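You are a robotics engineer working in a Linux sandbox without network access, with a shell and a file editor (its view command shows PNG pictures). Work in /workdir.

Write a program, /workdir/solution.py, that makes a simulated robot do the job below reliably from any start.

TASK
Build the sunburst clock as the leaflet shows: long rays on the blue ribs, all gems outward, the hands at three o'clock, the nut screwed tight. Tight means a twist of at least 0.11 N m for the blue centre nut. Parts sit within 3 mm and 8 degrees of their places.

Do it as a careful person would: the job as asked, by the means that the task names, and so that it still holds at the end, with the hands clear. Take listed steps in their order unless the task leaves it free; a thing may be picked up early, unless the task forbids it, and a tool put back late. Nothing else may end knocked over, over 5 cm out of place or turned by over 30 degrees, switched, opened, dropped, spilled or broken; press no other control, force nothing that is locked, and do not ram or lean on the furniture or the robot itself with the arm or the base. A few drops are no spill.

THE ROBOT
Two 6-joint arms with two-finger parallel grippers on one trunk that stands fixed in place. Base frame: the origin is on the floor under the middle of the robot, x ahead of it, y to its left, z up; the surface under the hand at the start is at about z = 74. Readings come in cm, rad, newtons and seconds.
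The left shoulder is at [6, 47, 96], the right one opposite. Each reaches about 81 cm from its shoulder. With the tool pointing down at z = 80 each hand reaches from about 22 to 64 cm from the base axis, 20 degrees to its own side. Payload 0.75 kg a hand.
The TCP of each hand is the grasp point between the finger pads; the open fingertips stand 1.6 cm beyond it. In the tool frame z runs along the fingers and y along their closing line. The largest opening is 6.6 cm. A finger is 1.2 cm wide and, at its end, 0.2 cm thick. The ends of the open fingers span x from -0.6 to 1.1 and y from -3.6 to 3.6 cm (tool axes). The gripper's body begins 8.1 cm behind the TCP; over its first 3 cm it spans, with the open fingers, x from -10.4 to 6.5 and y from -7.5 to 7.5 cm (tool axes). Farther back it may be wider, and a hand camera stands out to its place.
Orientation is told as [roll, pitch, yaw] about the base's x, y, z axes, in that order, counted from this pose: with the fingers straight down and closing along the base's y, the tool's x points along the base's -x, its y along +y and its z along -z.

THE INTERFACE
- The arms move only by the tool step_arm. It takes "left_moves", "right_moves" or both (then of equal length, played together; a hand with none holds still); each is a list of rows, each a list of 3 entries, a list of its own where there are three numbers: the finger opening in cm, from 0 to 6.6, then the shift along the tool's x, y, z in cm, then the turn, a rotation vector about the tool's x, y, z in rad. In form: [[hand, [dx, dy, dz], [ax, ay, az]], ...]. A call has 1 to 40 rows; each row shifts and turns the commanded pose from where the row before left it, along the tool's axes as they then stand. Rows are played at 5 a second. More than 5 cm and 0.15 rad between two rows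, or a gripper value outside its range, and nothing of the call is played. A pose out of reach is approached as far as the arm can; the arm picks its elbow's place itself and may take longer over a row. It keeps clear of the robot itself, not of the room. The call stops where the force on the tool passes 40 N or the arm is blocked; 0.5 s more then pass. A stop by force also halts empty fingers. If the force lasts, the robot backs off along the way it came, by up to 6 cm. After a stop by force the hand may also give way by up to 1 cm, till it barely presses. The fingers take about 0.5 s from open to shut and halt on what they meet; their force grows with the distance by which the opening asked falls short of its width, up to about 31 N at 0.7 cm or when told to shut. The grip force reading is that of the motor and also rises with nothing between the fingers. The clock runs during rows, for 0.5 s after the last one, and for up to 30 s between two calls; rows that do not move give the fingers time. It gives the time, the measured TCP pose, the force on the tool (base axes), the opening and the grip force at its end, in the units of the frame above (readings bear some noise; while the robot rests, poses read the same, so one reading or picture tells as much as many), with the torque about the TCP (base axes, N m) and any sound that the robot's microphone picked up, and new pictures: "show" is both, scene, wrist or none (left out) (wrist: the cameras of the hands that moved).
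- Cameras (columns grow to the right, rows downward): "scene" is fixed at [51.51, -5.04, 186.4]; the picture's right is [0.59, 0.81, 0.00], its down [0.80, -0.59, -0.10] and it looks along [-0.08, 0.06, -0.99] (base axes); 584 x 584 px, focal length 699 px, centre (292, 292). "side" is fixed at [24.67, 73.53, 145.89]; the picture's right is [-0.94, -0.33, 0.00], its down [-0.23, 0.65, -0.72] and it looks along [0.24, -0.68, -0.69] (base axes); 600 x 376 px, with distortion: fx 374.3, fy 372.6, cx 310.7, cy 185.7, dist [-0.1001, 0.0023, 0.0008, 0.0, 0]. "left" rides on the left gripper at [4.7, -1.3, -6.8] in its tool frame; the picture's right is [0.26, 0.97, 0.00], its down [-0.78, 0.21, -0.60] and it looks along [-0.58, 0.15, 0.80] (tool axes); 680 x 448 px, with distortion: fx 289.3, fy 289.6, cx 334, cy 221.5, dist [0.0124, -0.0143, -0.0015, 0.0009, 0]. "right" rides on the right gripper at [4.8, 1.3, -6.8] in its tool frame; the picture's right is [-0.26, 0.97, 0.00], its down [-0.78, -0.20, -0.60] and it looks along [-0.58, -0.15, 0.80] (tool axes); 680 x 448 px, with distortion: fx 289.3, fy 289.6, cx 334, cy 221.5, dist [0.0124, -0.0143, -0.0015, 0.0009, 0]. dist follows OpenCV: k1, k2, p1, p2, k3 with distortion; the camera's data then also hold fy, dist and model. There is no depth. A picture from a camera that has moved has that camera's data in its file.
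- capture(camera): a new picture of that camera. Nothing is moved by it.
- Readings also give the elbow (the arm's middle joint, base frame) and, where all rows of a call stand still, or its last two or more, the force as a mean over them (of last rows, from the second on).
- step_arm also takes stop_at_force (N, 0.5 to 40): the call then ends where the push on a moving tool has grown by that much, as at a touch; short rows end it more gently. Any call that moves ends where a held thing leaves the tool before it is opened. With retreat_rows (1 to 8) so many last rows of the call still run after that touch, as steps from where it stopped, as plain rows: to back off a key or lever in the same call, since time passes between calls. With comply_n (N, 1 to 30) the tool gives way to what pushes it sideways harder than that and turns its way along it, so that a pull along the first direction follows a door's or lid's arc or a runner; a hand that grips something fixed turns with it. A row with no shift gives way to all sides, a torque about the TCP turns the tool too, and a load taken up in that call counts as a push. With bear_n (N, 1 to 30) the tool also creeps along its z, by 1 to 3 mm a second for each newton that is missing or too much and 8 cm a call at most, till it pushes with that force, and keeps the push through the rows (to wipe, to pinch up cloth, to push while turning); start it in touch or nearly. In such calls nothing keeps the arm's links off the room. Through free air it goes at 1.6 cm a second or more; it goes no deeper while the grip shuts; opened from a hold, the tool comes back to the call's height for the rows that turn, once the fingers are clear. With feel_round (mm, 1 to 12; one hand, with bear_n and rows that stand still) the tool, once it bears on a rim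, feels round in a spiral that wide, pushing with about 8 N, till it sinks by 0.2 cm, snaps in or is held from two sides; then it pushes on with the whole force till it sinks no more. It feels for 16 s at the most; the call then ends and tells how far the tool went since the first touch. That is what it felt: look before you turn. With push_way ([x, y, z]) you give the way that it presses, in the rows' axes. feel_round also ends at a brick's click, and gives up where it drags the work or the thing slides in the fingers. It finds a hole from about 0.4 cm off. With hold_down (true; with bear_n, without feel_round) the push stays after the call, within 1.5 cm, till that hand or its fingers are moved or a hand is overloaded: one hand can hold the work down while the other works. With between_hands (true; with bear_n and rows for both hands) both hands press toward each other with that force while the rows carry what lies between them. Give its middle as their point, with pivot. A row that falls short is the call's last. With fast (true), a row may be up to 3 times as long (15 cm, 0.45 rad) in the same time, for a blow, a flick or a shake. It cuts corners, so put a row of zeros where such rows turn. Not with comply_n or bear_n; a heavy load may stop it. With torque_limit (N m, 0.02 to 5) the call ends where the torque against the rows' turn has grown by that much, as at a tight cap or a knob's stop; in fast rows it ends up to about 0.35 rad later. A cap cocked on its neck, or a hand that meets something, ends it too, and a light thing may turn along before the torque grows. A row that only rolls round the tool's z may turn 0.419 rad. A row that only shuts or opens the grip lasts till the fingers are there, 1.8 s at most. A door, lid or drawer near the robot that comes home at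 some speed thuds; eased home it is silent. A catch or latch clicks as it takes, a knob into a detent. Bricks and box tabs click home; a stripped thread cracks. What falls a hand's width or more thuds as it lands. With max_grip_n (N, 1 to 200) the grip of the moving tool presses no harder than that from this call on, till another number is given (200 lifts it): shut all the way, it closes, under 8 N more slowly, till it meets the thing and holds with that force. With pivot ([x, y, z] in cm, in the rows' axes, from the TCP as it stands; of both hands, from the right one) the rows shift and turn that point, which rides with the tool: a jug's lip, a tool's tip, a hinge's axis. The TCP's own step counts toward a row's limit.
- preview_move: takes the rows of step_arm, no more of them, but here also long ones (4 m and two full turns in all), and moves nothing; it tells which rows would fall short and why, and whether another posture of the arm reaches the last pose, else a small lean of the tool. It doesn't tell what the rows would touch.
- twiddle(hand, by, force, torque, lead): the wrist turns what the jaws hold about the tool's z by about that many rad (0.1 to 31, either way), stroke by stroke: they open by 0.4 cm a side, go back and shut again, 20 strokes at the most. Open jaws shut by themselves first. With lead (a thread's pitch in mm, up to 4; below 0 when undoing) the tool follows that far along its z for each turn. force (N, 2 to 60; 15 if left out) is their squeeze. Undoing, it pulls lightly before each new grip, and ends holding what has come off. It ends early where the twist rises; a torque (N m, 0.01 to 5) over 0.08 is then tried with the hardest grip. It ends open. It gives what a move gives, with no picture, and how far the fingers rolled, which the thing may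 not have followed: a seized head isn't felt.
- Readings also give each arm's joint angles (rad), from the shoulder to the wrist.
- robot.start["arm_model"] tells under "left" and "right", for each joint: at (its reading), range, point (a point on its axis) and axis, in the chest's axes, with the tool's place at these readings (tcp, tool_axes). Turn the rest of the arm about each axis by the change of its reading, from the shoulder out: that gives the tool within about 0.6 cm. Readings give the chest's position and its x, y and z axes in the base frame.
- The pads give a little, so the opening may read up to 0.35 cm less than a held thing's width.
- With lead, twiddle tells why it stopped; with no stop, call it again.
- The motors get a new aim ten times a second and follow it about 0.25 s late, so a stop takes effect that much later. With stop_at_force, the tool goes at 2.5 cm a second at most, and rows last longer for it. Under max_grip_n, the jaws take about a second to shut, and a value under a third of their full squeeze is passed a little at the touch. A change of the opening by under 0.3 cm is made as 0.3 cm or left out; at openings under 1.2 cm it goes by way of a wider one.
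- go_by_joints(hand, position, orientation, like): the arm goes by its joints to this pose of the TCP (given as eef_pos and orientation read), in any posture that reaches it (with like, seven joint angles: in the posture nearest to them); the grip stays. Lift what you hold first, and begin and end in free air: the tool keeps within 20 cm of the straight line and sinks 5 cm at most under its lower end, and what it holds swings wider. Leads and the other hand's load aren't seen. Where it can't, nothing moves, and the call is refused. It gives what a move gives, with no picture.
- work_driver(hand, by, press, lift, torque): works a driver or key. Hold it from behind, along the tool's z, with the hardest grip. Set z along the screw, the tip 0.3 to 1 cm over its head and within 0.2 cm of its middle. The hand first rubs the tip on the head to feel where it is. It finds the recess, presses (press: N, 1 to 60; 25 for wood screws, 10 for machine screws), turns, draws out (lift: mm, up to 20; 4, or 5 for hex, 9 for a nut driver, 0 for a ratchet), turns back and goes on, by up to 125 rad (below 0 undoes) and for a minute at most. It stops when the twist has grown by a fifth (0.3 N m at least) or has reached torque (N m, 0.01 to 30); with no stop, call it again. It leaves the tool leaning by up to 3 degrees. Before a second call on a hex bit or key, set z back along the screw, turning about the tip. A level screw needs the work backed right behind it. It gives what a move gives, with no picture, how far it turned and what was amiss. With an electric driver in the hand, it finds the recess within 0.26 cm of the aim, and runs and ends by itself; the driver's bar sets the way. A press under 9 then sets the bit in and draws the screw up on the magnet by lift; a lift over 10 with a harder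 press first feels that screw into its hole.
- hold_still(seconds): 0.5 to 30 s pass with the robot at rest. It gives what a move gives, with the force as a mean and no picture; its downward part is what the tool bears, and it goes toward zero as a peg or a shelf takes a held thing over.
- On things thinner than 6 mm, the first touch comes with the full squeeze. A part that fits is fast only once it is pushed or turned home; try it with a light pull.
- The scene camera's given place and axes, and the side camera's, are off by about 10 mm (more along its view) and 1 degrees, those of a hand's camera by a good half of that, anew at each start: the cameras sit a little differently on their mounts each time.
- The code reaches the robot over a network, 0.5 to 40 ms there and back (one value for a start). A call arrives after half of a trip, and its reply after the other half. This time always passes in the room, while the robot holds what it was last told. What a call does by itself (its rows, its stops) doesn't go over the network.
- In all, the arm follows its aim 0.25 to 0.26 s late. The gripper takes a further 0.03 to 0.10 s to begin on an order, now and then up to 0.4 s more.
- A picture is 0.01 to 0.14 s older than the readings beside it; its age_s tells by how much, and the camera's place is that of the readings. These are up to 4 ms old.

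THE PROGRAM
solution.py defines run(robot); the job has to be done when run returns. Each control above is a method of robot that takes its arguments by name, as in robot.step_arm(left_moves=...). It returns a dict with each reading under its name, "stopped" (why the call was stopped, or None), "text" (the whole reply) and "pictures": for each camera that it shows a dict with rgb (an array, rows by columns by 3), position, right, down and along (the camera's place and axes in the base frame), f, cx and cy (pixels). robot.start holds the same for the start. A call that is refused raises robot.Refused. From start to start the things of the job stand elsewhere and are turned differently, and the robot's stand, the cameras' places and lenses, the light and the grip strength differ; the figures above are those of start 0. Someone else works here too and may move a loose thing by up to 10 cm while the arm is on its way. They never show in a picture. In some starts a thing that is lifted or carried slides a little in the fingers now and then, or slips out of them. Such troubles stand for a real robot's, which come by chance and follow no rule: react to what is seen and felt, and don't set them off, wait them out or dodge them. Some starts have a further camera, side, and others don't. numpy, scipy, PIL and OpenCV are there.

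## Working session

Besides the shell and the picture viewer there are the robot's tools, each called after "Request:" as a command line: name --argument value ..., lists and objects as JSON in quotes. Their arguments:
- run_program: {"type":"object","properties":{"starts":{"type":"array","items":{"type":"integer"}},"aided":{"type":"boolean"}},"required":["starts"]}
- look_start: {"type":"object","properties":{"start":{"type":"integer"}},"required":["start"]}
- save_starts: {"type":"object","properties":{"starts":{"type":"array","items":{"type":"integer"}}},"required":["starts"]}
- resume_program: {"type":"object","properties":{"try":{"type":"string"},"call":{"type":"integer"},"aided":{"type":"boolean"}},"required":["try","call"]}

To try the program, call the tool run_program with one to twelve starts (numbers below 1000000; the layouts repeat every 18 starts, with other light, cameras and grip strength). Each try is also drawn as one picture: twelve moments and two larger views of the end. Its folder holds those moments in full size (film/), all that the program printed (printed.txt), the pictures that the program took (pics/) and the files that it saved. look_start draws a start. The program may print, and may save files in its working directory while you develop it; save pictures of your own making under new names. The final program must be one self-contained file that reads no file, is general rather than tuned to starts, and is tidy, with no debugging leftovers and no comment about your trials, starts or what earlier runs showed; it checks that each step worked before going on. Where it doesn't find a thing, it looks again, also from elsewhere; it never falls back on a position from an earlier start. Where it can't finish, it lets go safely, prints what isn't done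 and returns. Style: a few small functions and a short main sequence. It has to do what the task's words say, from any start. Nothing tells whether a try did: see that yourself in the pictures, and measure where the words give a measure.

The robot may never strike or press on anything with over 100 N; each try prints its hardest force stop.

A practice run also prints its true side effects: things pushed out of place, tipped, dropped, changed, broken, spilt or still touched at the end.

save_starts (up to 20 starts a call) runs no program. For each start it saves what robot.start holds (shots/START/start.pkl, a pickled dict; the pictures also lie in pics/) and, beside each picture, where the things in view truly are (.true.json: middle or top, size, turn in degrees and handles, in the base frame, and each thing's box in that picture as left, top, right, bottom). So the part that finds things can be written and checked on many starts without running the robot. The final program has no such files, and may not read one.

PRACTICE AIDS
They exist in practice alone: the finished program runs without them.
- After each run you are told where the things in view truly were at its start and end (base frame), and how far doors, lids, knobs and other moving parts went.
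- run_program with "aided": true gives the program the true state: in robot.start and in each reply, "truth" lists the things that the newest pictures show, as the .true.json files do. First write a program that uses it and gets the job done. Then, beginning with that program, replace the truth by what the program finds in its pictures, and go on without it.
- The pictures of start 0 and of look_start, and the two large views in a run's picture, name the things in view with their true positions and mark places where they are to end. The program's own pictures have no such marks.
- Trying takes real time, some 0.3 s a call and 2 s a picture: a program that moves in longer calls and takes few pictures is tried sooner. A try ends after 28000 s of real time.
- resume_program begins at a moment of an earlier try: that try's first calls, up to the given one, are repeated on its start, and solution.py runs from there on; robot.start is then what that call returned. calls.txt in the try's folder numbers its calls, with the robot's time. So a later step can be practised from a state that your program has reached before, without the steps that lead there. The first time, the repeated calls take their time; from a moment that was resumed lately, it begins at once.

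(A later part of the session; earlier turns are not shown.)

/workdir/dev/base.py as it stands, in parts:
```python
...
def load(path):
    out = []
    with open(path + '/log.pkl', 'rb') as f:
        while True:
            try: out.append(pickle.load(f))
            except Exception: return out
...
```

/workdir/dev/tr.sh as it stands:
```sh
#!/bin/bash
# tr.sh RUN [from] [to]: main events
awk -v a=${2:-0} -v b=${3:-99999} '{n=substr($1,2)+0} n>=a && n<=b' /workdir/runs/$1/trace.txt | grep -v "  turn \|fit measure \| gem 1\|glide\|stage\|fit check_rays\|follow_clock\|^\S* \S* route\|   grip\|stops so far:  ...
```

View /workdir/runs/031_start27/film.png

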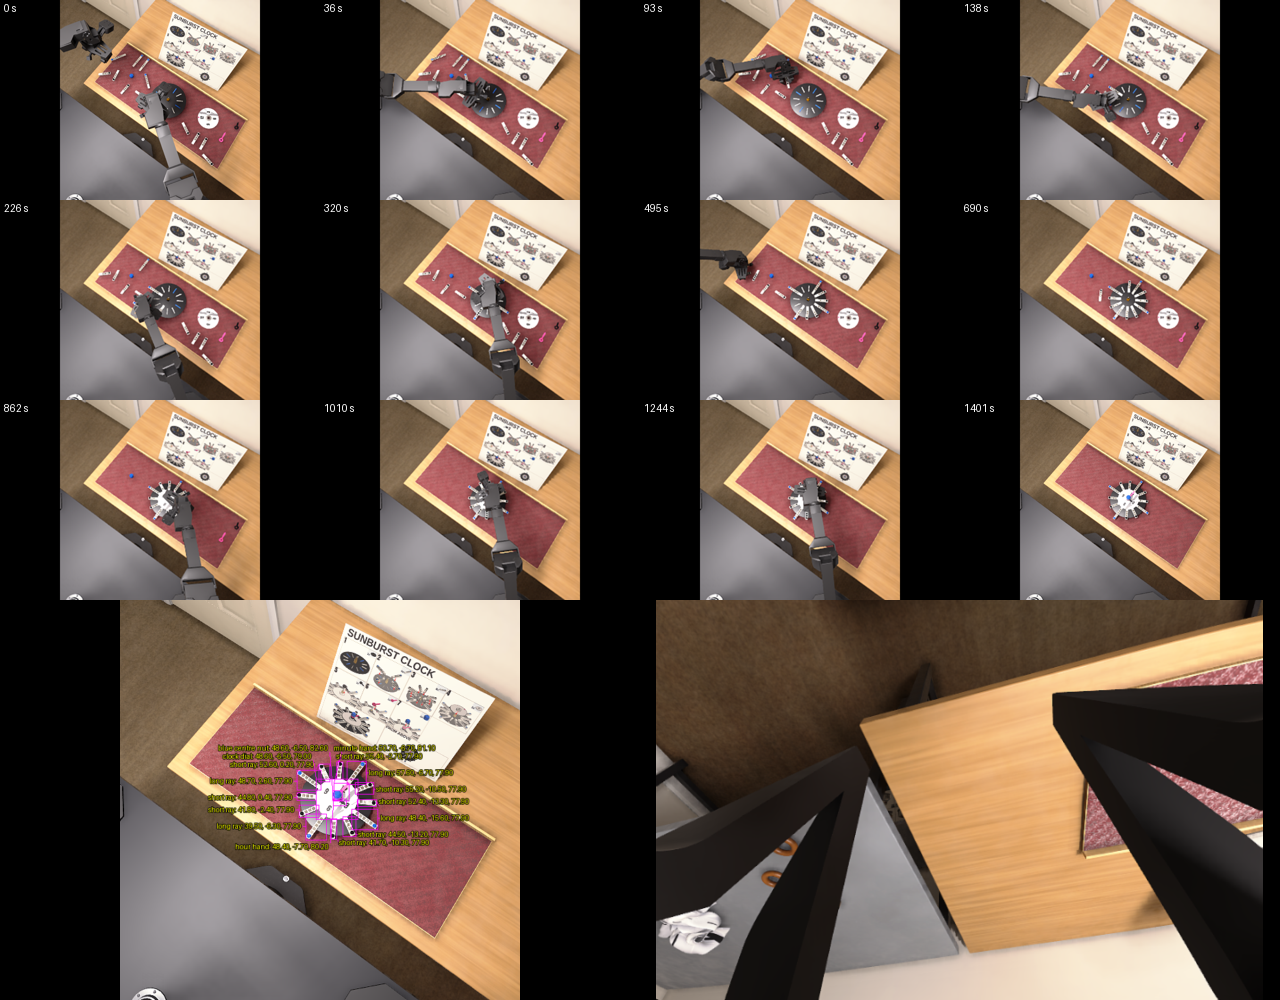

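```bash
cd /workdir; dev/tr.sh 031_start28 640 825 | cut -c1-200 | grep -v "^$" | head -190
```

```text
[646 1244s]    screw True 19 torque 0.30 nut [-0.04  0.03  0.01] w 2.16 tilt 0
[649 1251s]       fit turn_nut nut 1 sup 0.94/0.94 sc 65 at [44.15 -6.44 81.76] moved [ 0.02 -0.03 -0.27 -0.16  0.05 -4.02]
[654 1257s]    screw True 19 torque 0.35 nut [ 0.01 -0.09 -0.05] w 2.16 tilt 0
[662 1279s]       fit measure_built clock 1 sup 0.77/0.77 sc 1346 at [44.1  -6.48 77.27] moved [-0.02 -0.07 -0.01 -0.27 -0.47 -0.59]
[662 1279s]       fit measure_built clock 1 sup 0.79/0.79 sc 1211 at [44.13 -6.5  77.3 ] moved [ 0.01 -0.09  0.02  0.01 -0.28 -0.64]
[662 1279s]       fit measure_built clock 1 sup 0.75/0.75 sc 1365 at [44.07 -6.5  77.29] moved [-0.05 -0.08  0.01  0.39  0.01 -0.5 ]
[662 1279s]       fit measure_built held 3 sup 0.58/0.42 sc 23 at [44.11 -6.44 79.87] moved [ 0.03 -0.01 -0.11 -0.41 -0.68 -5.81]
[662 1279s]       fit measure_built held 3 sup 0.87/0.78 sc 127 at [44.07 -6.4  80.88] moved [-0.05  0.02  0.    0.34 -0.5  -6.6 ]
[662 1279s] DRAG 6.6
[664 1282s]       fit turn_nut nut 1 sup 0.85/0.85 sc 56 at [44.15 -6.47 81.73] moved [ 0.02 -0.05 -0.3   0.23 -0.16  7.43]
[668 1288s]    screw False 2 torque -0.19 nut [-0.02 -0.11 -0.01] w 2.27 tilt 0
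[676 1310s]       fit measure_built clock 1 sup 0.76/0.76 sc 1277 at [44.13 -6.5  77.29] moved [ 0.   -0.08  0.01 -0.2  -0.64  0.48]
[676 1310s]       fit measure_built clock 1 sup 0.79/0.79 sc 1212 at [44.18 -6.48 77.31] moved [ 0.05 -0.06  0.04  0.2  -0.36  0.56]
[676 1310s]       fit measure_built clock 1 sup 0.76/0.76 sc 1345 at [44.13 -6.49 77.29] moved [ 0.   -0.07  0.01  0.31  0.01  0.67]
[676 1310s]       fit measure_built held 3 sup 0.61/0.38 sc 23 at [44.13 -6.43 79.84] moved [ 0.01  0.   -0.14  0.25 -0.82 -4.57]
[676 1310s]       fit measure_built held 3 sup 0.92/0.87 sc 127 at [44.11 -6.41 80.86] moved [-0.02  0.01 -0.01  0.44 -0.75 -5.32]
[676 1310s] DRAG 5.3
[678 1313s]       fit turn_nut nut 1 sup 0.96/0.96 sc 63 at [44.16 -6.49 81.73] moved [ 0.01 -0.05 -0.3   0.14  0.27  3.28]
[682 1319s]    screw False 2 torque -0.20 nut [-0.06 -0.14 -0.23] w 2.16 tilt 0
[684 1322s] !! step_arm None ['right hand out of reach, approached as far as the arm can: row 4 (row 4: joint 6 at its end (1 is at the shoulder); sho
[684 1322s]    rebase [ -3.56  -2.46  -0.04  -8.    25.76 -47.45]
[684 1322s] MISHAP a pose is out of reach
[688 1333s] parts 16 built 
[689 1341s]    rebase [-0.41  0.4   1.58 -0.44 -1.64 -0.33]
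[690 1341s]       fit turn_nut nut 1 sup 0.96/0.96 sc 57 at [44.16 -6.49 81.75] moved [  0.06  -0.02  -0.28  -0.17  -0.   -11.07]
[695 1348s]    screw True 19 torque 0.34 nut [-0.13 -0.06 -0.02] w 2.24 tilt 1
[698 1352s]       fit turn_nut nut 1 sup 0.92/0.92 sc 66 at [44.15 -6.49 81.77] moved [ 0.02 -0.03 -0.26  0.03 -0.15 -7.59]
[704 1360s]    screw True 19 torque 0.46 nut [-0.   -0.06 -0.2 ] w 2.16 tilt 0
[705 1361s] !! step_arm None ["right hand out of reach, approached as far as the arm can: row 1 (row 1: the arm can't take that pose from this posture
[705 1361s]    rebase [ 0.02 -0.13  0.02  0.02  0.01  3.1 ]
[705 1361s] MISHAP a pose is out of reach
[708 1371s]    rebase [-0.49 -0.13 -1.69  2.02  0.48  0.2 ]
[709 1371s] parts 16 built 
[711 1380s]       fit turn_nut nut 1 sup 0.84/0.84 sc 55 at [44.15 -6.5  81.76] moved [ 0.03 -0.04 -0.26  0.15 -0.14  1.11]
[717 1387s] !! step_arm stopped in row 3 (right hand): the held thing left the tool; the commanded pose is now the measured one ['stopped in row 3 (ri
[717 1387s]    rebase [-2.24 -1.07 -0.87  0.63 -0.97 -1.53]
[717 1387s] MISHAP stopped in row 3 (right hand): the held thing left the tool; the commanded pose is now the measured one
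[734 1419s] parts 16 built 
[737 1430s]       fit turn_nut nut 1 sup 0.92/0.92 sc 60 at [44.1  -6.53 81.7 ] moved [ 0.01 -0.03 -0.33  0.02 -0.03 -1.71]
[742 1436s]    screw True 19 torque 0.37 nut [ 0.14 -0.22 -0.2 ] w 2.16 tilt 7
[745 1442s]       fit turn_nut nut 1 sup 0.90/0.90 sc 61 at [44.12 -6.53 81.7 ] moved [ 0.01 -0.03 -0.33  0.07  0.04 -1.78]
[750 1448s]    screw True 19 torque 0.37 nut [-0.   -0.04 -0.09] w 2.16 tilt 6
[751 1449s] !! step_arm None ["right hand out of reach, approached as far as the arm can: row 1 (row 1: the arm can't take that pose from this posture
[751 1449s]    rebase [ 0.03  0.13  0.79 -1.04 -0.1   2.63]
[751 1449s] MISHAP a pose is out of reach
[754 1458s]    rebase [-0.11  0.38 -1.84  2.02 -0.03  0.08]
[755 1458s] parts 16 built 
[757 1465s]       fit turn_nut nut 1 sup 0.90/0.90 sc 59 at [44.12 -6.56 81.75] moved [-0.   -0.04 -0.28  0.18  0.02 -2.07]
[762 1471s]    screw True 19 torque 0.41 nut [-0.1   0.08 -0.22] w 2.16 tilt 7
[765 1476s]       fit turn_nut nut 1 sup 0.89/0.89 sc 61 at [44.14 -6.52 81.72] moved [-0.01 -0.03 -0.31  0.17 -0.2  -3.94]
[770 1482s]    screw True 19 torque 0.32 nut [-0.13  0.09 -0.26] w 2.16 tilt 8
[777 1501s]       fit measure_built clock 1 sup 0.77/0.77 sc 1444 at [44.04 -6.52 77.26] moved [-0.11 -0.03 -0.02 -0.19 -0.43 -0.18]
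[777 1501s]       fit measure_built clock 1 sup 0.76/0.76 sc 1235 at [44.08 -6.5  77.27] moved [-0.07 -0.01 -0.01  0.06 -0.35 -0.16]
[777 1501s]       fit measure_built clock 1 sup 0.74/0.74 sc 1381 at [44.06 -6.52 77.27] moved [-0.09 -0.03 -0.    0.25 -0.02 -0.16]
[777 1501s]       fit measure_built held 3 sup 0.64/0.41 sc 23 at [44.12 -6.53 79.88] moved [ 0.04 -0.03 -0.1  -0.67 -0.58 -7.13]
[777 1501s]       fit measure_built held 3 sup 0.85/0.81 sc 140 at [44.11 -6.52 80.88] moved [-0.04 -0.03  0.   -0.27 -0.39 -7.57]
[777 1501s] DRAG 7.6
[779 1506s]       fit turn_nut nut 1 sup 0.88/0.88 sc 64 at [44.11 -6.54 81.74] moved [-0.   -0.06 -0.29  0.09  0.05 -0.36]
[783 1511s]    screw False 2 torque -0.33 nut [ 0.02 -0.09 -0.11] w 2.27 tilt 7
[790 1531s]       fit measure_built clock 1 sup 0.76/0.76 sc 1445 at [44.05 -6.51 77.27] moved [-0.06 -0.03 -0.01 -0.2  -0.55  2.33]
[790 1531s]       fit measure_built clock 1 sup 0.77/0.77 sc 1231 at [44.07 -6.51 77.3 ] moved [-0.05 -0.03  0.02  0.08 -0.26  2.38]
[790 1531s]       fit measure_built clock 1 sup 0.75/0.75 sc 1432 at [44.06 -6.5  77.28] moved [-0.05 -0.02  0.    0.17  0.11  2.41]
[790 1531s]       fit measure_built held 3 sup 0.61/0.37 sc 24 at [44.1  -6.5  79.88] moved [ 0.02 -0.01 -0.1  -0.44 -0.5  -5.92]
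[790 1531s]       fit measure_built held 3 sup 0.84/0.75 sc 137 at [44.08 -6.5  80.88] moved [-0.04 -0.02  0.    0.29 -0.67 -6.47]
[790 1531s] DRAG 6.5
[792 1535s]       fit turn_nut nut 1 sup 0.85/0.85 sc 66 at [44.09 -6.53 81.72] moved [ 0.   -0.04 -0.31  0.06 -0.17  5.14]
[796 1541s]    screw False 2 torque -0.26 nut [-0.02 -0.04  0.12] w 2.21 tilt 7
[803 1560s]       fit measure_built clock 1 sup 0.76/0.76 sc 1540 at [44.06 -6.53 77.29] moved [-0.03 -0.04  0.02 -0.25 -0.51 -0.17]
[803 1560s]       fit measure_built clock 1 sup 0.79/0.79 sc 1320 at [44.08 -6.48 77.29] moved [-0.01  0.01  0.02  0.05 -0.25 -0.06]
[803 1560s]       fit measure_built clock 1 sup 0.75/0.75 sc 1490 at [44.06 -6.5  77.28] moved [-0.03 -0.01  0.    0.27  0.06  0.04]
[803 1560s]       fit measure_built held 3 sup 0.62/0.44 sc 27 at [44.09 -6.51 79.85] moved [ 0.02  0.01 -0.13  0.31 -0.76 -4.8 ]
[803 1560s]       fit measure_built held 3 sup 0.84/0.75 sc 143 at [44.05 -6.5  80.88] moved [-0.03 -0.01 -0.    0.43 -0.86 -5.23]
[803 1560s] DRAG 5.2
[805 1565s]       fit turn_nut nut 1 sup 0.96/0.96 sc 66 at [44.13 -6.55 81.79] moved [ 0.   -0.07 -0.24  0.26  0.13  0.93]
[809 1570s]    screw False 2 torque -0.25 nut [-0.07 -0.07  0.04] w 2.16 tilt 6
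[816 1590s]       fit measure_built clock 1 sup 0.76/0.76 sc 1473 at [44.05 -6.53 77.27] moved [-0.07 -0.05 -0.   -0.26 -0.45 -0.04]
[816 1590s]       fit measure_built clock 1 sup 0.79/0.79 sc 1245 at [44.07 -6.54 77.3 ] moved [-0.05 -0.06  0.02 -0.01 -0.15 -0.1 ]
[816 1590s]       fit measure_built clock 1 sup 0.75/0.75 sc 1438 at [44.04 -6.51 77.3 ] moved [-0.08 -0.03  0.02  0.29  0.05 -0.05]
[816 1590s]       fit measure_built held 3 sup 0.63/0.41 sc 24 at [44.11 -6.48 79.86] moved [-0.   -0.01 -0.12 -0.22 -0.4  -3.27]
[816 1590s]       fit measure_built held 3 sup 0.85/0.74 sc 134 at [44.07 -6.5  80.88] moved [-0.05 -0.02 -0.    0.   -0.69 -3.73]
[816 1590s] DRAG 3.7
[816 1590s] TIGHT True
[822 1610s]       fit measure_built clock 1 sup 0.76/0.76 sc 1479 at [44.02 -6.55 77.27] moved [-0.1  -0.07 -0.01 -0.24 -0.4  -0.16]
[822 1610s]       fit measure_built clock 1 sup 0.78/0.78 sc 1265 at [44.08 -6.54 77.3 ] moved [-0.04 -0.06  0.02 -0.05 -0.29 -0.06]
[822 1610s]       fit measure_built clock 1 sup 0.75/0.75 sc 1435 at [44.07 -6.52 77.29] moved [-0.05 -0.04  0.02  0.4   0.08 -0.08]
[822 1610s]       fit measure_built clock 3 sup 0.98/0.95 sc 178 at [43.88  2.71 77.83] moved [ 0.09  0.01 -0.03  0.12  2.18  0.43]
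[822 1610s]       fit measure_built clock 3 sup 1.00/1.00 sc 493 at [34.97 -6.71 77.86] moved [ 0.05  0.    0.    0.49  1.01 -0.58]
[822 1610s]       fit measure_built clock 3 sup 0.91/0.96 sc 381 at [ 44.34 -15.62  77.82] moved [ 0.05 -0.02 -0.04 -1.32  0.25  0.46]
[822 1610s]       fit measure_built clock 3 sup 0.95/1.00 sc 264 at [53.27 -6.27 77.9 ] moved [ 0.06 -0.02  0.04 -1.59  2.34  0.39]
[822 1610s]       fit measure_built clock 3 sup 0.98/0.96 sc 372 at [ 48.2  -13.18  77.82] moved [-0.   -0.02 -0.03 -1.59 -0.51  0.34]
[822 1610s]       fit measure_built clock 3 sup 0.81/0.70 sc 334 at [ 40.38 -13.37  77.85] moved [-0.01  0.   -0.   -0.28 -0.46 -0.11]
[822 1610s]       fit measure_built clock 3 sup 0.86/0.72 sc 341 at [ 37.47 -10.57  77.89] moved [-0.04  0.02  0.03  0.28 -0.99  0.25]
[822 1610s]       fit measure_built clock 3 sup 0.98/1.00 sc 201 at [ 50.98 -10.22  77.85] moved [-0.04 -0.01 -0.01 -1.39  0.8   0.37]
[822 1610s]       fit measure_built clock 3 sup 0.93/0.20 sc 212 at [40.04  0.18 77.87] moved [-0.04  0.01  0.02  0.73 -1.73  0.05]
[822 1610s]       fit measure_built clock 3 sup 0.74/0.70 sc 249 at [37.23 -2.7  77.78] moved [ 0.01 -0.03 -0.08  1.3  -1.03  0.72]
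[822 1610s]       fit measure_built clock 3 sup 0.81/1.00 sc 194 at [47.87  0.39 77.86] moved [-0.03 -0.01  0.01 -0.34  0.11  0.51]
[822 1610s]       fit measure_built clock 3 sup 0.80/0.92 sc 297 at [50.81 -2.4  77.83] moved [-0.01 -0.02 -0.02 -1.17 -0.34  0.02]
```

```bash
cd /workdir; cat src/z_shim.py
```

```text
# ---- development shim
import pickle as _pk, time as _tm, sys as _sys, traceback as _tb
np.set_printoptions(precision=2, suppress=True, linewidth=200)
class _Log:
    def __init__(s, robot):
        s.robot, s.start, s.Refused = robot, robot.start, robot.Refused
        s.f = open('log.pkl', 'wb'); s.n = 0; s.put('start', {}, robot.start)
    def put(s, name, kw, r):
        s.last = r if 'time' in r else getattr(s, 'last', dict(time=0)); r = dict(r); pics = {}
        for c, p in (r.get('pictures') or {}).items():
            p['n'] = (s.n, c); p = dict(p); p['png'] = cv2.imencode('.png', p.pop('rgb')[:, :, ::-1])[1].tobytes(); pics[c] = p
        r['pictures'] = pics
        _pk.dump(dict(n=s.n, call=name, kw=kw, reply=r, wall=_tm.time()), s.f); s.f.flush(); s.n += 1
        if name != 'start':
            extra = [l for l in r.get('text', '').split('\n') if l and not l.startswith(('left_', 'right_', 'chest', 'time', 'left joints', 'right joints')) and 'pics/' not in l]
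            if r.get('stopped') or (extra and name != 'capture'): _say('!!', name, r.get('stopped'), extra)
    def __getattr__(s, name):
        def call(**kw):
            r = getattr(s.robot, name)(**kw); s.put(name, kw, r); return r
        return call
_L = None
def _say(*a): print(f'[{_L.n - 1} {_L.last["time"]:.0f}s]', *a, file=_T, flush=True)
def _rec(**k): _pk.dump(dict(n=_L.n - 1, **k), _F); _F.flush()
def _tw(m): t = twist(m); return np.r_[t[:3], np.degrees(t[3:])]
def _wrap(owner, name, after=None, before=None):
    old = getattr(owner, name)
    def new(*a, **k):
        if before: before(*a, **k)
        r = old(*a, **k)
        if after: after(r, *a, **k)
        return r
    setattr(owner, name, new)
def _kname(k): return k.name + ('' if k.upright is k else '~')
def _kindname(shapes):
    for k in [*ORDER, *FALLEN.values()]:
        if k.shapes is shapes: return _kname(k)
    return 'clock' if len(shapes) >= len(CLOCK) else 'gem' if len(shapes) == 1 and len(shapes[0][0]) == 24 else 'held'
def _state(job):
    K = [*ORDER, *FALLEN.values()]; P = lambda p: p and (K.index(p.kind), p.pose)
    return dict(clock=job.bench.clock, arms=[(a.offsets, a.mount, a.aim, a.lead, a.opening) for a in job.arms], active=job.active and job.active.side, shift=job.scene_shift,
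             loose=[P(p) for p in job.bench.loose], built=[P(p) for p in job.bench.built], held=P(job.held))
def _restore(robot, run, n):
    f = open(f'/workdir/runs/{run}/fits.pkl', 'rb'); start = _pk.load(open(f'/workdir/runs/{run}/log.pkl', 'rb'))['reply']
    while True:
        st = _pk.load(f)
        if st['what'] == 'state' and st['n'] == n: break
    now, robot.start = robot.start, start; job = Job(robot); robot.start = now
    K = [*ORDER, *FALLEN.values()]; P = lambda p: p and Part(K[p[0]], p[1])
    job.bench = Bench(st['clock']); job.scene_shift = st['shift']; job.bench.loose = [P(p) for p in st['loose']]; job.held = P(st['held'])
    job.bench.built = [Part(K[k], min(K[k].seats, key=lambda s: norm(s - m))) for k, m in st['built']]
    for a, v in zip(job.arms, st['arms']):
        a.offsets, a.mount, a.aim, a.lead, a.opening = v; a.read(now)
        if a.side == st['active']: job.active = a
    return job
def _install():
    me = type('M', (), {'__getattr__': lambda s, n: globals()[n], '__setattr__': lambda s, n, v: globals().__setitem__(n, v)})()
    _wrap(View, '__init__', lambda r, v, p, place: v.__dict__.update(n=p.get('n'), hidden=[]))
    _wrap(View, 'hide', lambda r, v, sh, fr: v.hidden.append((sh, fr)))
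    def on_fit(r, views, shapes, guess, sigma, reach):
        name = _kindname(shapes); by = _sys._getframe(2).f_code.co_name
        _rec(what='fit', by=by, name=name, shapes=shapes, views=[(v.n, v.place, list(v.hidden)) for v in views], guess=guess, sigma=sigma, reach=reach, pose=r.pose, support=r.support, score=r.score)
        _say('      fit', by, name, len(views), f'sup {r.support:.2f}/{r.last_support:.2f} sc {r.score:.0f}', 'at', r.pose[:3, 3], 'moved', _tw(inv(guess) @ r.pose))
    _wrap(me, 'fit', on_fit)
    _wrap(me, 'adjust', lambda r, arms, *a: _say('adjust', _tw(r), *[(np.degrees(x.offsets), x.mount[:3, 3]) for x in arms]))
    _wrap(Bench, 'find_parts', lambda r, b, v: (_say('parts', len(b.built), 'built', ' '.join(f'{p.kind.name}({p.pose[0,3]:.1f},{p.pose[1,3]:.1f},{np.degrees(np.arctan2(p.pose[1,0],p.pose[0,0])):.0f})' for p in b.loose))))
    _wrap(Bench, 'locate', lambda r, b, p, *v, **k: _say('   located' if r else '   NOT LOCATED', _kname(p.kind), _tw(p.pose), 'tilt %.0f' % np.degrees(np.arccos(min(p.pose[2, 2], 1)))))
    _wrap(Bench, 'accept', lambda r, b, p, slack: r and _say('BUILT', p.kind.name, len(b.built), slack))
    _wrap(Bench, 'reject', lambda r, b, p, at: _say('REJECT', p.kind.name, _tw(inv(b.clock) @ at)))
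    _wrap(Job, 'drag', lambda r, job: _say('DRAG %.1f' % np.degrees(r)))
    def on_glide(r, arm, tool, **k):
        e = arm.tool @ inv(tool); _say('      glide', arm.side, tool[:3, 3], 'err mm', 10 * (arm.tool[:3, 3] - tool[:3, 3]), 'deg', _tw(e)[3:], 'lag', 10 * (arm.tool[:3, 3] - arm.aimed[:3, 3]), 'F', arm.reply[arm.side + '_wrist_force'])
    _wrap(Arm, 'glide', on_glide)
    def on_move(r, arm, *tools, **k):
        fr = _sys._getframe(2)
        if fr.f_code.co_name == 'lower' and 'goal' in fr.f_locals:
            t = fr.f_locals['tool']; _say('      stage', 'goal %.2f' % fr.f_locals['goal'], 'err mm', 10 * (t[:3, :3].T @ (arm.tool - t)[:3, 3])[:2], 'h %.2f' % (arm.tool - t)[2, 3], 'F', arm.reply[arm.side + '_wrist_force'])
        if fr.f_code.co_name == 'screw': _say('      turn', 'j6 %.2f/%.2f' % (arm.joints[5], arm.aim[5]), 'torque %.2f' % arm.torque)
    _wrap(Arm, 'move', on_move)
    _wrap(me, 'lower', lambda r, arm, tool, entry: _say('   lower %.2f' % r, 'span %.1f' % norm(arm.wrist(tool))))
    _wrap(Arm, 'grip', lambda r, arm, o: _say('   grip', o, arm.width, arm.tool[:3, 3]))
    _wrap(me, 'screw', lambda r, arm, axis, turns: _say('   screw', r, len(turns), 'torque %.2f' % arm.torque, 'nut', (inv(axis) @ arm.tool @ pose(0, 0, 1.8))[:3, 3], 'w', arm.width, 'tilt %.0f' % np.degrees(np.arccos(-arm.tool[2, 2]))))
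    _wrap(Job, 'tighten', lambda r, job: _say('TIGHT', job.tight), before=lambda job: _rec(what='state', **_state(job)))
    _wrap(Arm, 'rebase', before=lambda arm: _say('   rebase', _tw(inv(arm.tool) @ arm.aimed)))
    _wrap(me, 'route', lambda r, arms, b, part, seat: _say('route', _kname(part.kind), part.pose[:3, 3], r.arm.side, 'grip', r.grip[:3, 3], 'tilt %.0f' % np.degrees(np.arccos(min(1, -r.grip[2, 2]))), 'to', seat[:2, 3], r.spot if r.spot is None else _tw(r.spot)))
    _wrap(Bench, 'way_from_under', lambda r, b, p: r.any() and _say('UNDER', r))
    _wrap(me, 'draw_out', lambda r, arm, ray, d: _say('SLID', d))
    _wrap(me, 'feel_down', lambda r, arm, tool: _say('FEEL', r, (arm.tool - tool)[:3, 3], arm.push))
    _wrap(Job, 'put_down', lambda r, job, *a: _say('PUT DOWN', r.kind.name, r.pose[:3, 3]))
    _wrap(Job, 'fit_next', before=lambda job, kind: (_rec(what='state', **_state(job)), _say('NEXT', kind.name)))
    _wrap(Job, 'seat', before=lambda job, seat: _rec(what='state', **_state(job)))
    for e in (Mishap, Stuck): e.__init__ = lambda s, *a: _say(type(s).__name__.upper(), *a)
_run = run
def run(robot):
    global _L, _T, _F
    _T, _F = open('trace.txt', 'w'), open('fits.pkl', 'wb'); _L = _Log(robot); _install(); t = _tm.process_time()
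    try: _run(_L)
    except Exception: _tb.print_exc(file=_T); _T.flush(); raise
    print('cpu', round(_tm.process_time() - t), 'sim', _L.last['time'], 'calls', _L.n)
```

```bash
cd /workdir; cat > /tmp/j1.py <<'E'
import sys; sys.path.insert(0,'/workdir/dev')
import base, numpy as np
np.set_printoptions(precision=2, suppress=True, linewidth=220)
run,a,b=sys.argv[1],int(sys.argv[2]),int(sys.argv[3]); side=sys.argv[4] if len(sys.argv)>4 else 'right'
L=base.load('/workdir/runs/'+run)
for l in L[a:b+1]:
    r=l['reply']
    if l['call']!='step_arm': print(l['n'],l['call']); continue
    rows=l['kw'].get(side+'_moves') or []
    print(l['n'],len(rows),'rows o',rows[0][0] if rows else '', 'pos',np.array(r[side+'_eef_pos']),'q',np.array(r[side+'_joint angles']),'w',r[side+'_opening'],'F',np.array(r[side+'_wrist_force']),'T',np.array(r[side+'_ft_torque']))
    ex=[x for x in r.get('text','').split('\n') if x and not x.startswith(('left_', 'right_', 'chest', 'time', 'left joints', 'right joints')) and 'pics/' not in x]
    if ex: print('     ',ex)
E
python3 /tmp/j1.py 031_start28 668 720; python3 - <<'E'
import sys; sys.path.insert(0,'/workdir/dev')
import base
L=base.load('/workdir/runs/031_start28'); print(L[0]['reply']['arm_model']['right']['range'])
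for n in (684,705):
    for r in L[n]['kw']['right_moves']: print(n,r)
E
```

```text
668 4 rows o 0 pos [43.78 -6.49 83.57] q [ 0.82  0.86  0.    0.96 -0.01  1.33 -2.93] w 2.27 F [-5.6 -6.1  5.4] T [-0.1  -0.17 -0.19]
669 3 rows o 3.55 pos [43.83 -6.4  83.56] q [ 0.82  0.86  0.    0.96 -0.01  1.33 -2.95] w 3.56 F [-4.5 -5.9  1.5] T [-0.12  0.09 -0.01]
670 40 rows o 6.6 pos [40.43 -6.68 92.09] q [ 0.87  0.41  0.    1.52 -0.03  0.83  1.78] w 6.56 F [ 5.9  6.8 -1.4] T [-0.13  0.11  0.02]
671 7 rows o 6.6 pos [39.9  -6.69 92.08] q [ 0.88  0.37  0.    1.6  -0.04  0.72  2.46] w 6.56 F [ 5.   7.1 -1.2] T [-0.11  0.16 -0.02]
672 capture
673 22 rows o 6.6 pos [ 39.51 -11.07  91.15] q [ 0.82  0.41  0.    1.52 -0.    1.03 -0.02] w 6.56 F [-0.5 -1.5  2.1] T [-0.15  0.08  0.01]
674 capture
675 23 rows o 6.6 pos [ 43.67 -10.27  92.22] q [ 0.77  0.37  0.    1.6   0.03  0.73 -2.49] w 6.56 F [ 6.6  6.  -0.4] T [-0.14  0.07  0.  ]
676 capture
677 10 rows o 3.55 pos [44.19 -6.08 87.02] q [ 0.82  0.84  0.    0.88 -0.    1.42 -2.6 ] w 3.56 F [1.5 0.8 2.4] T [-0.12  0.15  0.02]
678 capture
679 4 rows o 3.55 pos [43.7  -6.5  84.33] q [ 0.82  0.84  0.    0.97 -0.01  1.34 -2.62] w 3.56 F [0.9 0.3 3.1] T [-0.13  0.11  0.02]
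680 2 rows o 3.55 pos [43.75 -6.45 83.58] q [ 0.82  0.86  0.    0.97 -0.01  1.32 -2.62] w 3.56 F [0.6 0.4 3. ] T [-0.1   0.18 -0.03]
681 3 rows o 0 pos [43.67 -6.5  83.38] q [ 0.82  0.87  0.    0.96 -0.01  1.34 -2.62] w 2.24 F [-6.4 -6.3  1.1] T [ 0.33 -0.11  0.01]
682 5 rows o 0 pos [43.76 -6.54 83.35] q [ 0.82  0.86  0.    0.96 -0.01  1.33 -3.04] w 2.16 F [ 2.4  2.6 12.9] T [-0.06  0.31 -0.2 ]
683 3 rows o 3.55 pos [43.76 -6.59 83.  ] q [ 0.82  0.86  0.    0.98 -0.01  1.32 -3.06] w 3.54 F [1.9 1.5 1.3] T [-0.11  0.15 -0.05]
684 40 rows o 6.6 pos [43.82 -6.57 90.88] q [ 0.82  0.81  0.    0.82 -0.02  1.54 -3.06] w 6.56 F [ 1.9  1.4 -3.8] T [ 0.15 -0.09 -0.01]
      ['right hand out of reach, approached as far as the arm can: row 4 (row 4: joint 6 at its end (1 is at the shoulder); short by 1.0 cm and 0.017 rad)']
685 3 rows o 6.6 pos [43.82 -6.56 90.95] q [ 0.82  0.81  0.    0.82 -0.02  1.54 -3.06] w 6.56 F [ 2.2  2.7 -3.2] T [ 0.14 -0.06 -0.02]
686 4 rows o 6.6 pos [43.83 -6.56 95.23] q [ 0.82  0.81  0.    0.68 -0.02  1.67 -3.06] w 6.56 F [-0.1 -0.8 -1.6] T [ 0.   -0.05  0.02]
687 40 rows o 6.6 pos [ 19.4  -67.43 103.77] q [-1.02 -0.34  0.    2.    0.04  1.53 -1.06] w 6.56 F [-2.2  4.2 -2.2] T [0.12 0.05 0.03]
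688 capture
689 40 rows o 3.55 pos [43.88 -5.92 87.46] q [ 0.83  0.81  0.    0.92 -0.01  1.39 -2.87] w 3.54 F [0.8 1.  2.5] T [-0.14  0.13  0.01]
690 capture
691 5 rows o 3.55 pos [43.43 -6.48 83.77] q [ 0.83  0.85  0.    0.97 -0.01  1.33 -2.88] w 3.54 F [-5.1 -5.5  1.2] T [ 0.16 -0.12 -0.02]
692 2 rows o 3.55 pos [43.66 -6.53 83.57] q [ 0.82  0.86  0.    0.97 -0.01  1.33 -2.89] w 3.54 F [-0.8 -1.9  1.2] T [-0.16  0.11 -0.02]
693 3 rows o 0 pos [43.68 -6.52 83.56] q [ 0.82  0.86  0.    0.97 -0.01  1.33 -2.89] w 2.24 F [-6.5 -5.5  2. ] T [-0.09 -0.16 -0.02]
694 3 rows o 0 pos [43.68 -6.5  83.57] q [ 0.82  0.86  0.    0.96 -0.01  1.34 -2.67] w 2.24 F [-7.4 -8.4  2.6] T [ 0.3  -0.19  0.2 ]
695 3 rows o 0 pos [43.66 -6.49 83.56] q [ 0.82  0.87  0.    0.95 -0.01  1.34 -2.41] w 2.24 F [-8.7 -9.1  3.3] T [ 0.29 -0.16  0.34]
696 3 rows o 3.55 pos [43.66 -6.49 83.56] q [ 0.82  0.87  0.    0.95 -0.01  1.34 -2.41] w 3.54 F [ 0.9 -0.1  0.6] T [-0.01  0.    0.01]
697 12 rows o 3.55 pos [43.55 -6.6  85.9 ] q [ 0.82  0.83  0.    0.95 -0.01  1.38 -2.89] w 3.54 F [-0.2 -0.1  2.5] T [-0.09  0.11 -0.01]
698 capture
699 3 rows o 3.55 pos [43.75 -6.35 84.18] q [ 0.82  0.86  0.    0.95 -0.01  1.35 -2.88] w 3.54 F [0.3 0.2 2.5] T [-0.12  0.15  0.  ]
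700 2 rows o 3.55 pos [43.68 -6.45 83.5 ] q [ 0.82  0.86  0.    0.97 -0.01  1.33 -2.87] w 3.54 F [0.3 0.8 2.3] T [-0.15  0.11 -0.03]
701 3 rows o 0 pos [43.7  -6.52 83.42] q [ 0.82  0.86  0.    0.97 -0.01  1.33 -2.86] w 2.3 F [1.2 2.1 6. ] T [-0.23  0.06  0.04]
702 3 rows o 0 pos [43.75 -6.51 83.39] q [ 0.82  0.86  0.    0.97 -0.    1.32 -2.62] w 2.16 F [-2.1 -2.8  6.6] T [-0.12 -0.08  0.06]
703 3 rows o 0 pos [43.77 -6.5  83.37] q [ 0.82  0.86  0.    0.97 -0.    1.32 -2.39] w 2.16 F [1.9 1.  8.9] T [-0.15  0.22  0.26]
704 3 rows o 0 pos [43.8  -6.49 83.37] q [ 0.82  0.86  0.    0.96 -0.    1.33 -2.14] w 2.16 F [-7.6 -8.9  5.7] T [ 0.11 -0.18  0.46]
705 3 rows o 3.55 pos [43.79 -6.49 83.37] q [ 0.82  0.86  0.    0.96 -0.    1.33 -2.14] w 3.56 F [0.3 0.6 0.3] T [-0.06  0.04 -0.01]
      ["right hand out of reach, approached as far as the arm can: row 1 (row 1: the arm can't take that pose from this posture; short by 0.0 cm and 0.052 rad)"]
706 3 rows o 4.5600000000000005 pos [43.79 -6.49 83.36] q [ 0.82  0.86  0.    0.96 -0.    1.33 -2.14] w 4.56 F [ 1.5  0.3 -0.4] T [-0.01  0.01  0.01]
707 4 rows o 4.5600000000000005 pos [43.72 -6.59 86.26] q [ 0.82  0.83  0.    0.94 -0.    1.39 -2.13] w 4.56 F [ 3.3  3.  -4.6] T [ 0.1  -0.2   0.01]
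708 33 rows o 4.5600000000000005 pos [ 19.49 -67.69 103.2 ] q [-1.01 -0.34  0.    2.01  0.02  1.5  -1.04] w 4.56 F [-2.2  3.8 -1.2] T [0.13 0.06 0.01]
709 capture
710 40 rows o 3.55 pos [43.93 -7.16 84.85] q [ 0.82  0.84  0.    0.96 -0.02  1.36 -2.87] w 3.59 F [0.5 2.  4.5] T [-0.11  0.13  0.03]
711 capture
712 2 rows o 3.55 pos [43.81 -7.   83.75] q [ 0.82  0.86  0.    0.96 -0.01  1.35 -2.87] w 3.56 F [-4.4 -5.5  1.8] T [-0.17  0.05  0.  ]
713 2 rows o 3.55 pos [43.86 -6.43 83.74] q [ 0.82  0.86  0.    0.96 -0.01  1.33 -2.86] w 3.56 F [1.3 0.8 0.5] T [-0.05  0.13  0.05]
714 3 rows o 0 pos [43.86 -6.44 83.74] q [ 0.82  0.86  0.    0.96 -0.01  1.33 -2.86] w 2.24 F [1.8 1.1 1.9] T [-0.13  0.12  0.04]
715 4 rows o 0 pos [44.14 -6.38 83.71] q [ 0.83  0.88  0.    0.92 -0.02  1.36 -2.58] w 2.24 F [-4.9 -5.7  2.1] T [ 0.27 -0.1   0.02]
716 3 rows o 0 pos [44.45 -6.51 83.72] q [ 0.82  0.89  0.    0.91 -0.03  1.36 -2.33] w 2.08 F [5.6 3.4 4.5] T [-0.07  0.06  0.1 ]
717 3 rows o 0 pos [45.22 -7.03 84.05] q [ 0.81  0.88  0.    0.91 -0.03  1.36 -2.06] w 0.0 F [0.1 0.2 1.1] T [-0.07  0.04  0.  ]
      ['stopped in row 3 (right hand): the held thing left the tool; the commanded pose is now the measured one']
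718 3 rows o 1.0 pos [45.25 -7.06 84.05] q [ 0.81  0.88  0.    0.91 -0.03  1.36 -2.06] w 1.0 F [0.1 0.3 0.4] T [-0.06 -0.04  0.02]
719 4 rows o 1.0 pos [45.15 -7.1  87.82] q [ 0.81  0.84  0.    0.85 -0.03  1.46 -2.06] w 1.0 F [ 1.4  2.1 -3.9] T [ 0.07 -0.16  0.01]
720 32 rows o 1.0 pos [ 19.67 -67.43 103.92] q [-0.99 -0.34  0.    1.99  0.02  1.53 -1.03] w 1.0 F [-3.   2.8 -1.8] T [ 0.12  0.02 -0.01]
[[-3.05433, 3.05433], [-1.81514, 1.22173], [0.0, 0.0], [0.03491, 3.10669], [-3.05433, 3.05433], [-1.8326, 2.19911], [-3.05433, 3.05433]]
684 [6.6, [0.3388121, -0.0019515, -1.5495587], [0.0016232, 0.0279511, 0.0003197]]
684 [6.6, [-0.0415441, 0.0378994, -2.9460122], [-8.95e-05, 1e-06, 0.0005461]]
684 [6.6, [-0.0415205, 0.0381858, -2.9460089], [-8.95e-05, 9e-07, 0.0005461]]
684 [6.6, [-0.0414968, 0.0384727, -2.9460055], [-8.95e-05, 9e-07, 0.0005462]]
684 [6.6, [0.0, -0.0, 0.0], [0.0, 0.0, -0.0]]
684 [6.6, [-0.0860198, -0.2804631, -0.0007552], [0.0011074, 0.0111636, 0.1292083]]
684 [6.6, [-0.0805973, -0.0506388, 0.0010155], [0.0025512, 0.0108775, 0.1332081]]
684 [6.6, [-0.0866158, -0.0394841, 0.000218], [0.0039951, 0.010434, 0.1332085]]
684 [6.6, [-0.0910912, -0.0276317, -0.000578], [0.0053659, 0.0097999, 0.1332089]]
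684 [6.6, [-0.0939454, -0.0152948, -0.0013725], [0.0066387, 0.0089866, 0.1332092]]
684 [6.6, [-0.09513, -0.0026949, -0.0021654], [0.0077902, 0.008009, 0.1332096]]
684 [6.6, [-0.0946266, 0.0099423, -0.0029565], [0.0087992, 0.0068851, 0.13321]]
684 [6.6, [-0.0924473, 0.022391, -0.0037458], [0.0096475, 0.0056354, 0.1332103]]
684 [6.6, [-0.0886344, 0.0344297, -0.0045332], [0.0103195, 0.0042827, 0.1332107]]
684 [6.6, [-0.0832592, 0.0458447, -0.0053185], [0.0108028, 0.0028517, 0.1332111]]
684 [6.6, [-0.0764211, 0.0564342, -0.0061016], [0.0110888, 0.0013685, 0.1332115]]
684 [6.6, [-0.0682451, 0.066012, -0.0068826], [0.011172, -0.0001396, 0.1332118]]
684 [6.6, [-0.0588799, 0.0744106, -0.0076611], [0.0110511, -0.0016452, 0.1332122]]
684 [6.6, [-0.0484949, 0.0814841, -0.0084373], [0.0107283, -0.0031207, 0.1332126]]
684 [6.6, [-0.037277, 0.0871109, -0.0092108], [0.0102093, -0.0045392, 0.133213]]
684 [6.6, [-0.0254272, 0.0911958, -0.0099818], [0.0095038, -0.0058747, 0.1332134]]
684 [6.6, [-0.0131571, 0.0936712, -0.01075], [0.0086246, -0.0071029, 0.1332138]]
684 [6.6, [-0.0006848, 0.0944988, -0.0115153], [0.0075878, -0.0082013, 0.1332142]]
684 [6.6, [0.0117689, 0.0936695, -0.0122777], [0.0064124, -0.0091498, 0.1332146]]
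684 [6.6, [0.0239846, 0.0912037, -0.013037], [0.0051197, -0.0099311, 0.133215]]
684 [6.6, [0.0357482, 0.0871509, -0.0137933], [0.0037335, -0.0105308, 0.1332154]]
684 [6.6, [0.0468544, 0.0815885, -0.0145462], [0.002279, -0.0109382, 0.1332158]]
684 [6.6, [0.0571108, 0.0746199, -0.0152959], [0.0007829, -0.0111456, 0.1332162]]
684 [6.6, [0.0663409, 0.0663732, -0.0160421], [-0.0007275, -0.0111494, 0.1332166]]
684 [6.6, [0.0743873, 0.0569983, -0.0167848], [-0.0022246, -0.0109494, 0.133217]]
684 [6.6, [0.0811141, 0.0466642, -0.0175238], [-0.0036811, -0.0105494, 0.1332174]]
684 [6.6, [0.0864098, 0.0355558, -0.0182592], [-0.0050703, -0.0099565, 0.1332179]]
684 [6.6, [0.0901884, 0.0238706, -0.0189907], [-0.0063668, -0.0091817, 0.1332183]]
684 [6.6, [0.0923912, 0.0118153, -0.0197183], [-0.007547, -0.0082391, 0.1332187]]
684 [6.6, [0.0929874, -0.0003985, -0.0204419], [-0.0085893, -0.0071459, 0.1332191]]
684 [6.6, [0.0919746, -0.0125573, -0.0211615], [-0.0094746, -0.0059222, 0.1332195]]
684 [6.6, [0.0893787, -0.0244503, -0.0218768], [-0.0101868, -0.0045903, 0.13322]]
684 [6.6, [0.085253, -0.0358723, -0.0225879], [-0.0107128, -0.0031744, 0.1332204]]
684 [6.6, [0.0796771, -0.0466279, -0.0232945], [-0.0110431, -0.0017006, 0.1332208]]
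684 [6.6, [0.0727556, -0.0565346, -0.0239968], [-0.0111716, -0.0001956, 0.1332213]]
705 [3.55, [0.0, -0.0, 0.0], [-0.0, -0.0, 0.0]]
705 [3.55, [0.0, -0.0, 0.0], [-0.0, -0.0, 0.0]]
705 [3.55, [0.0, -0.0, 0.0], [-0.0, -0.0, 0.0]]
```

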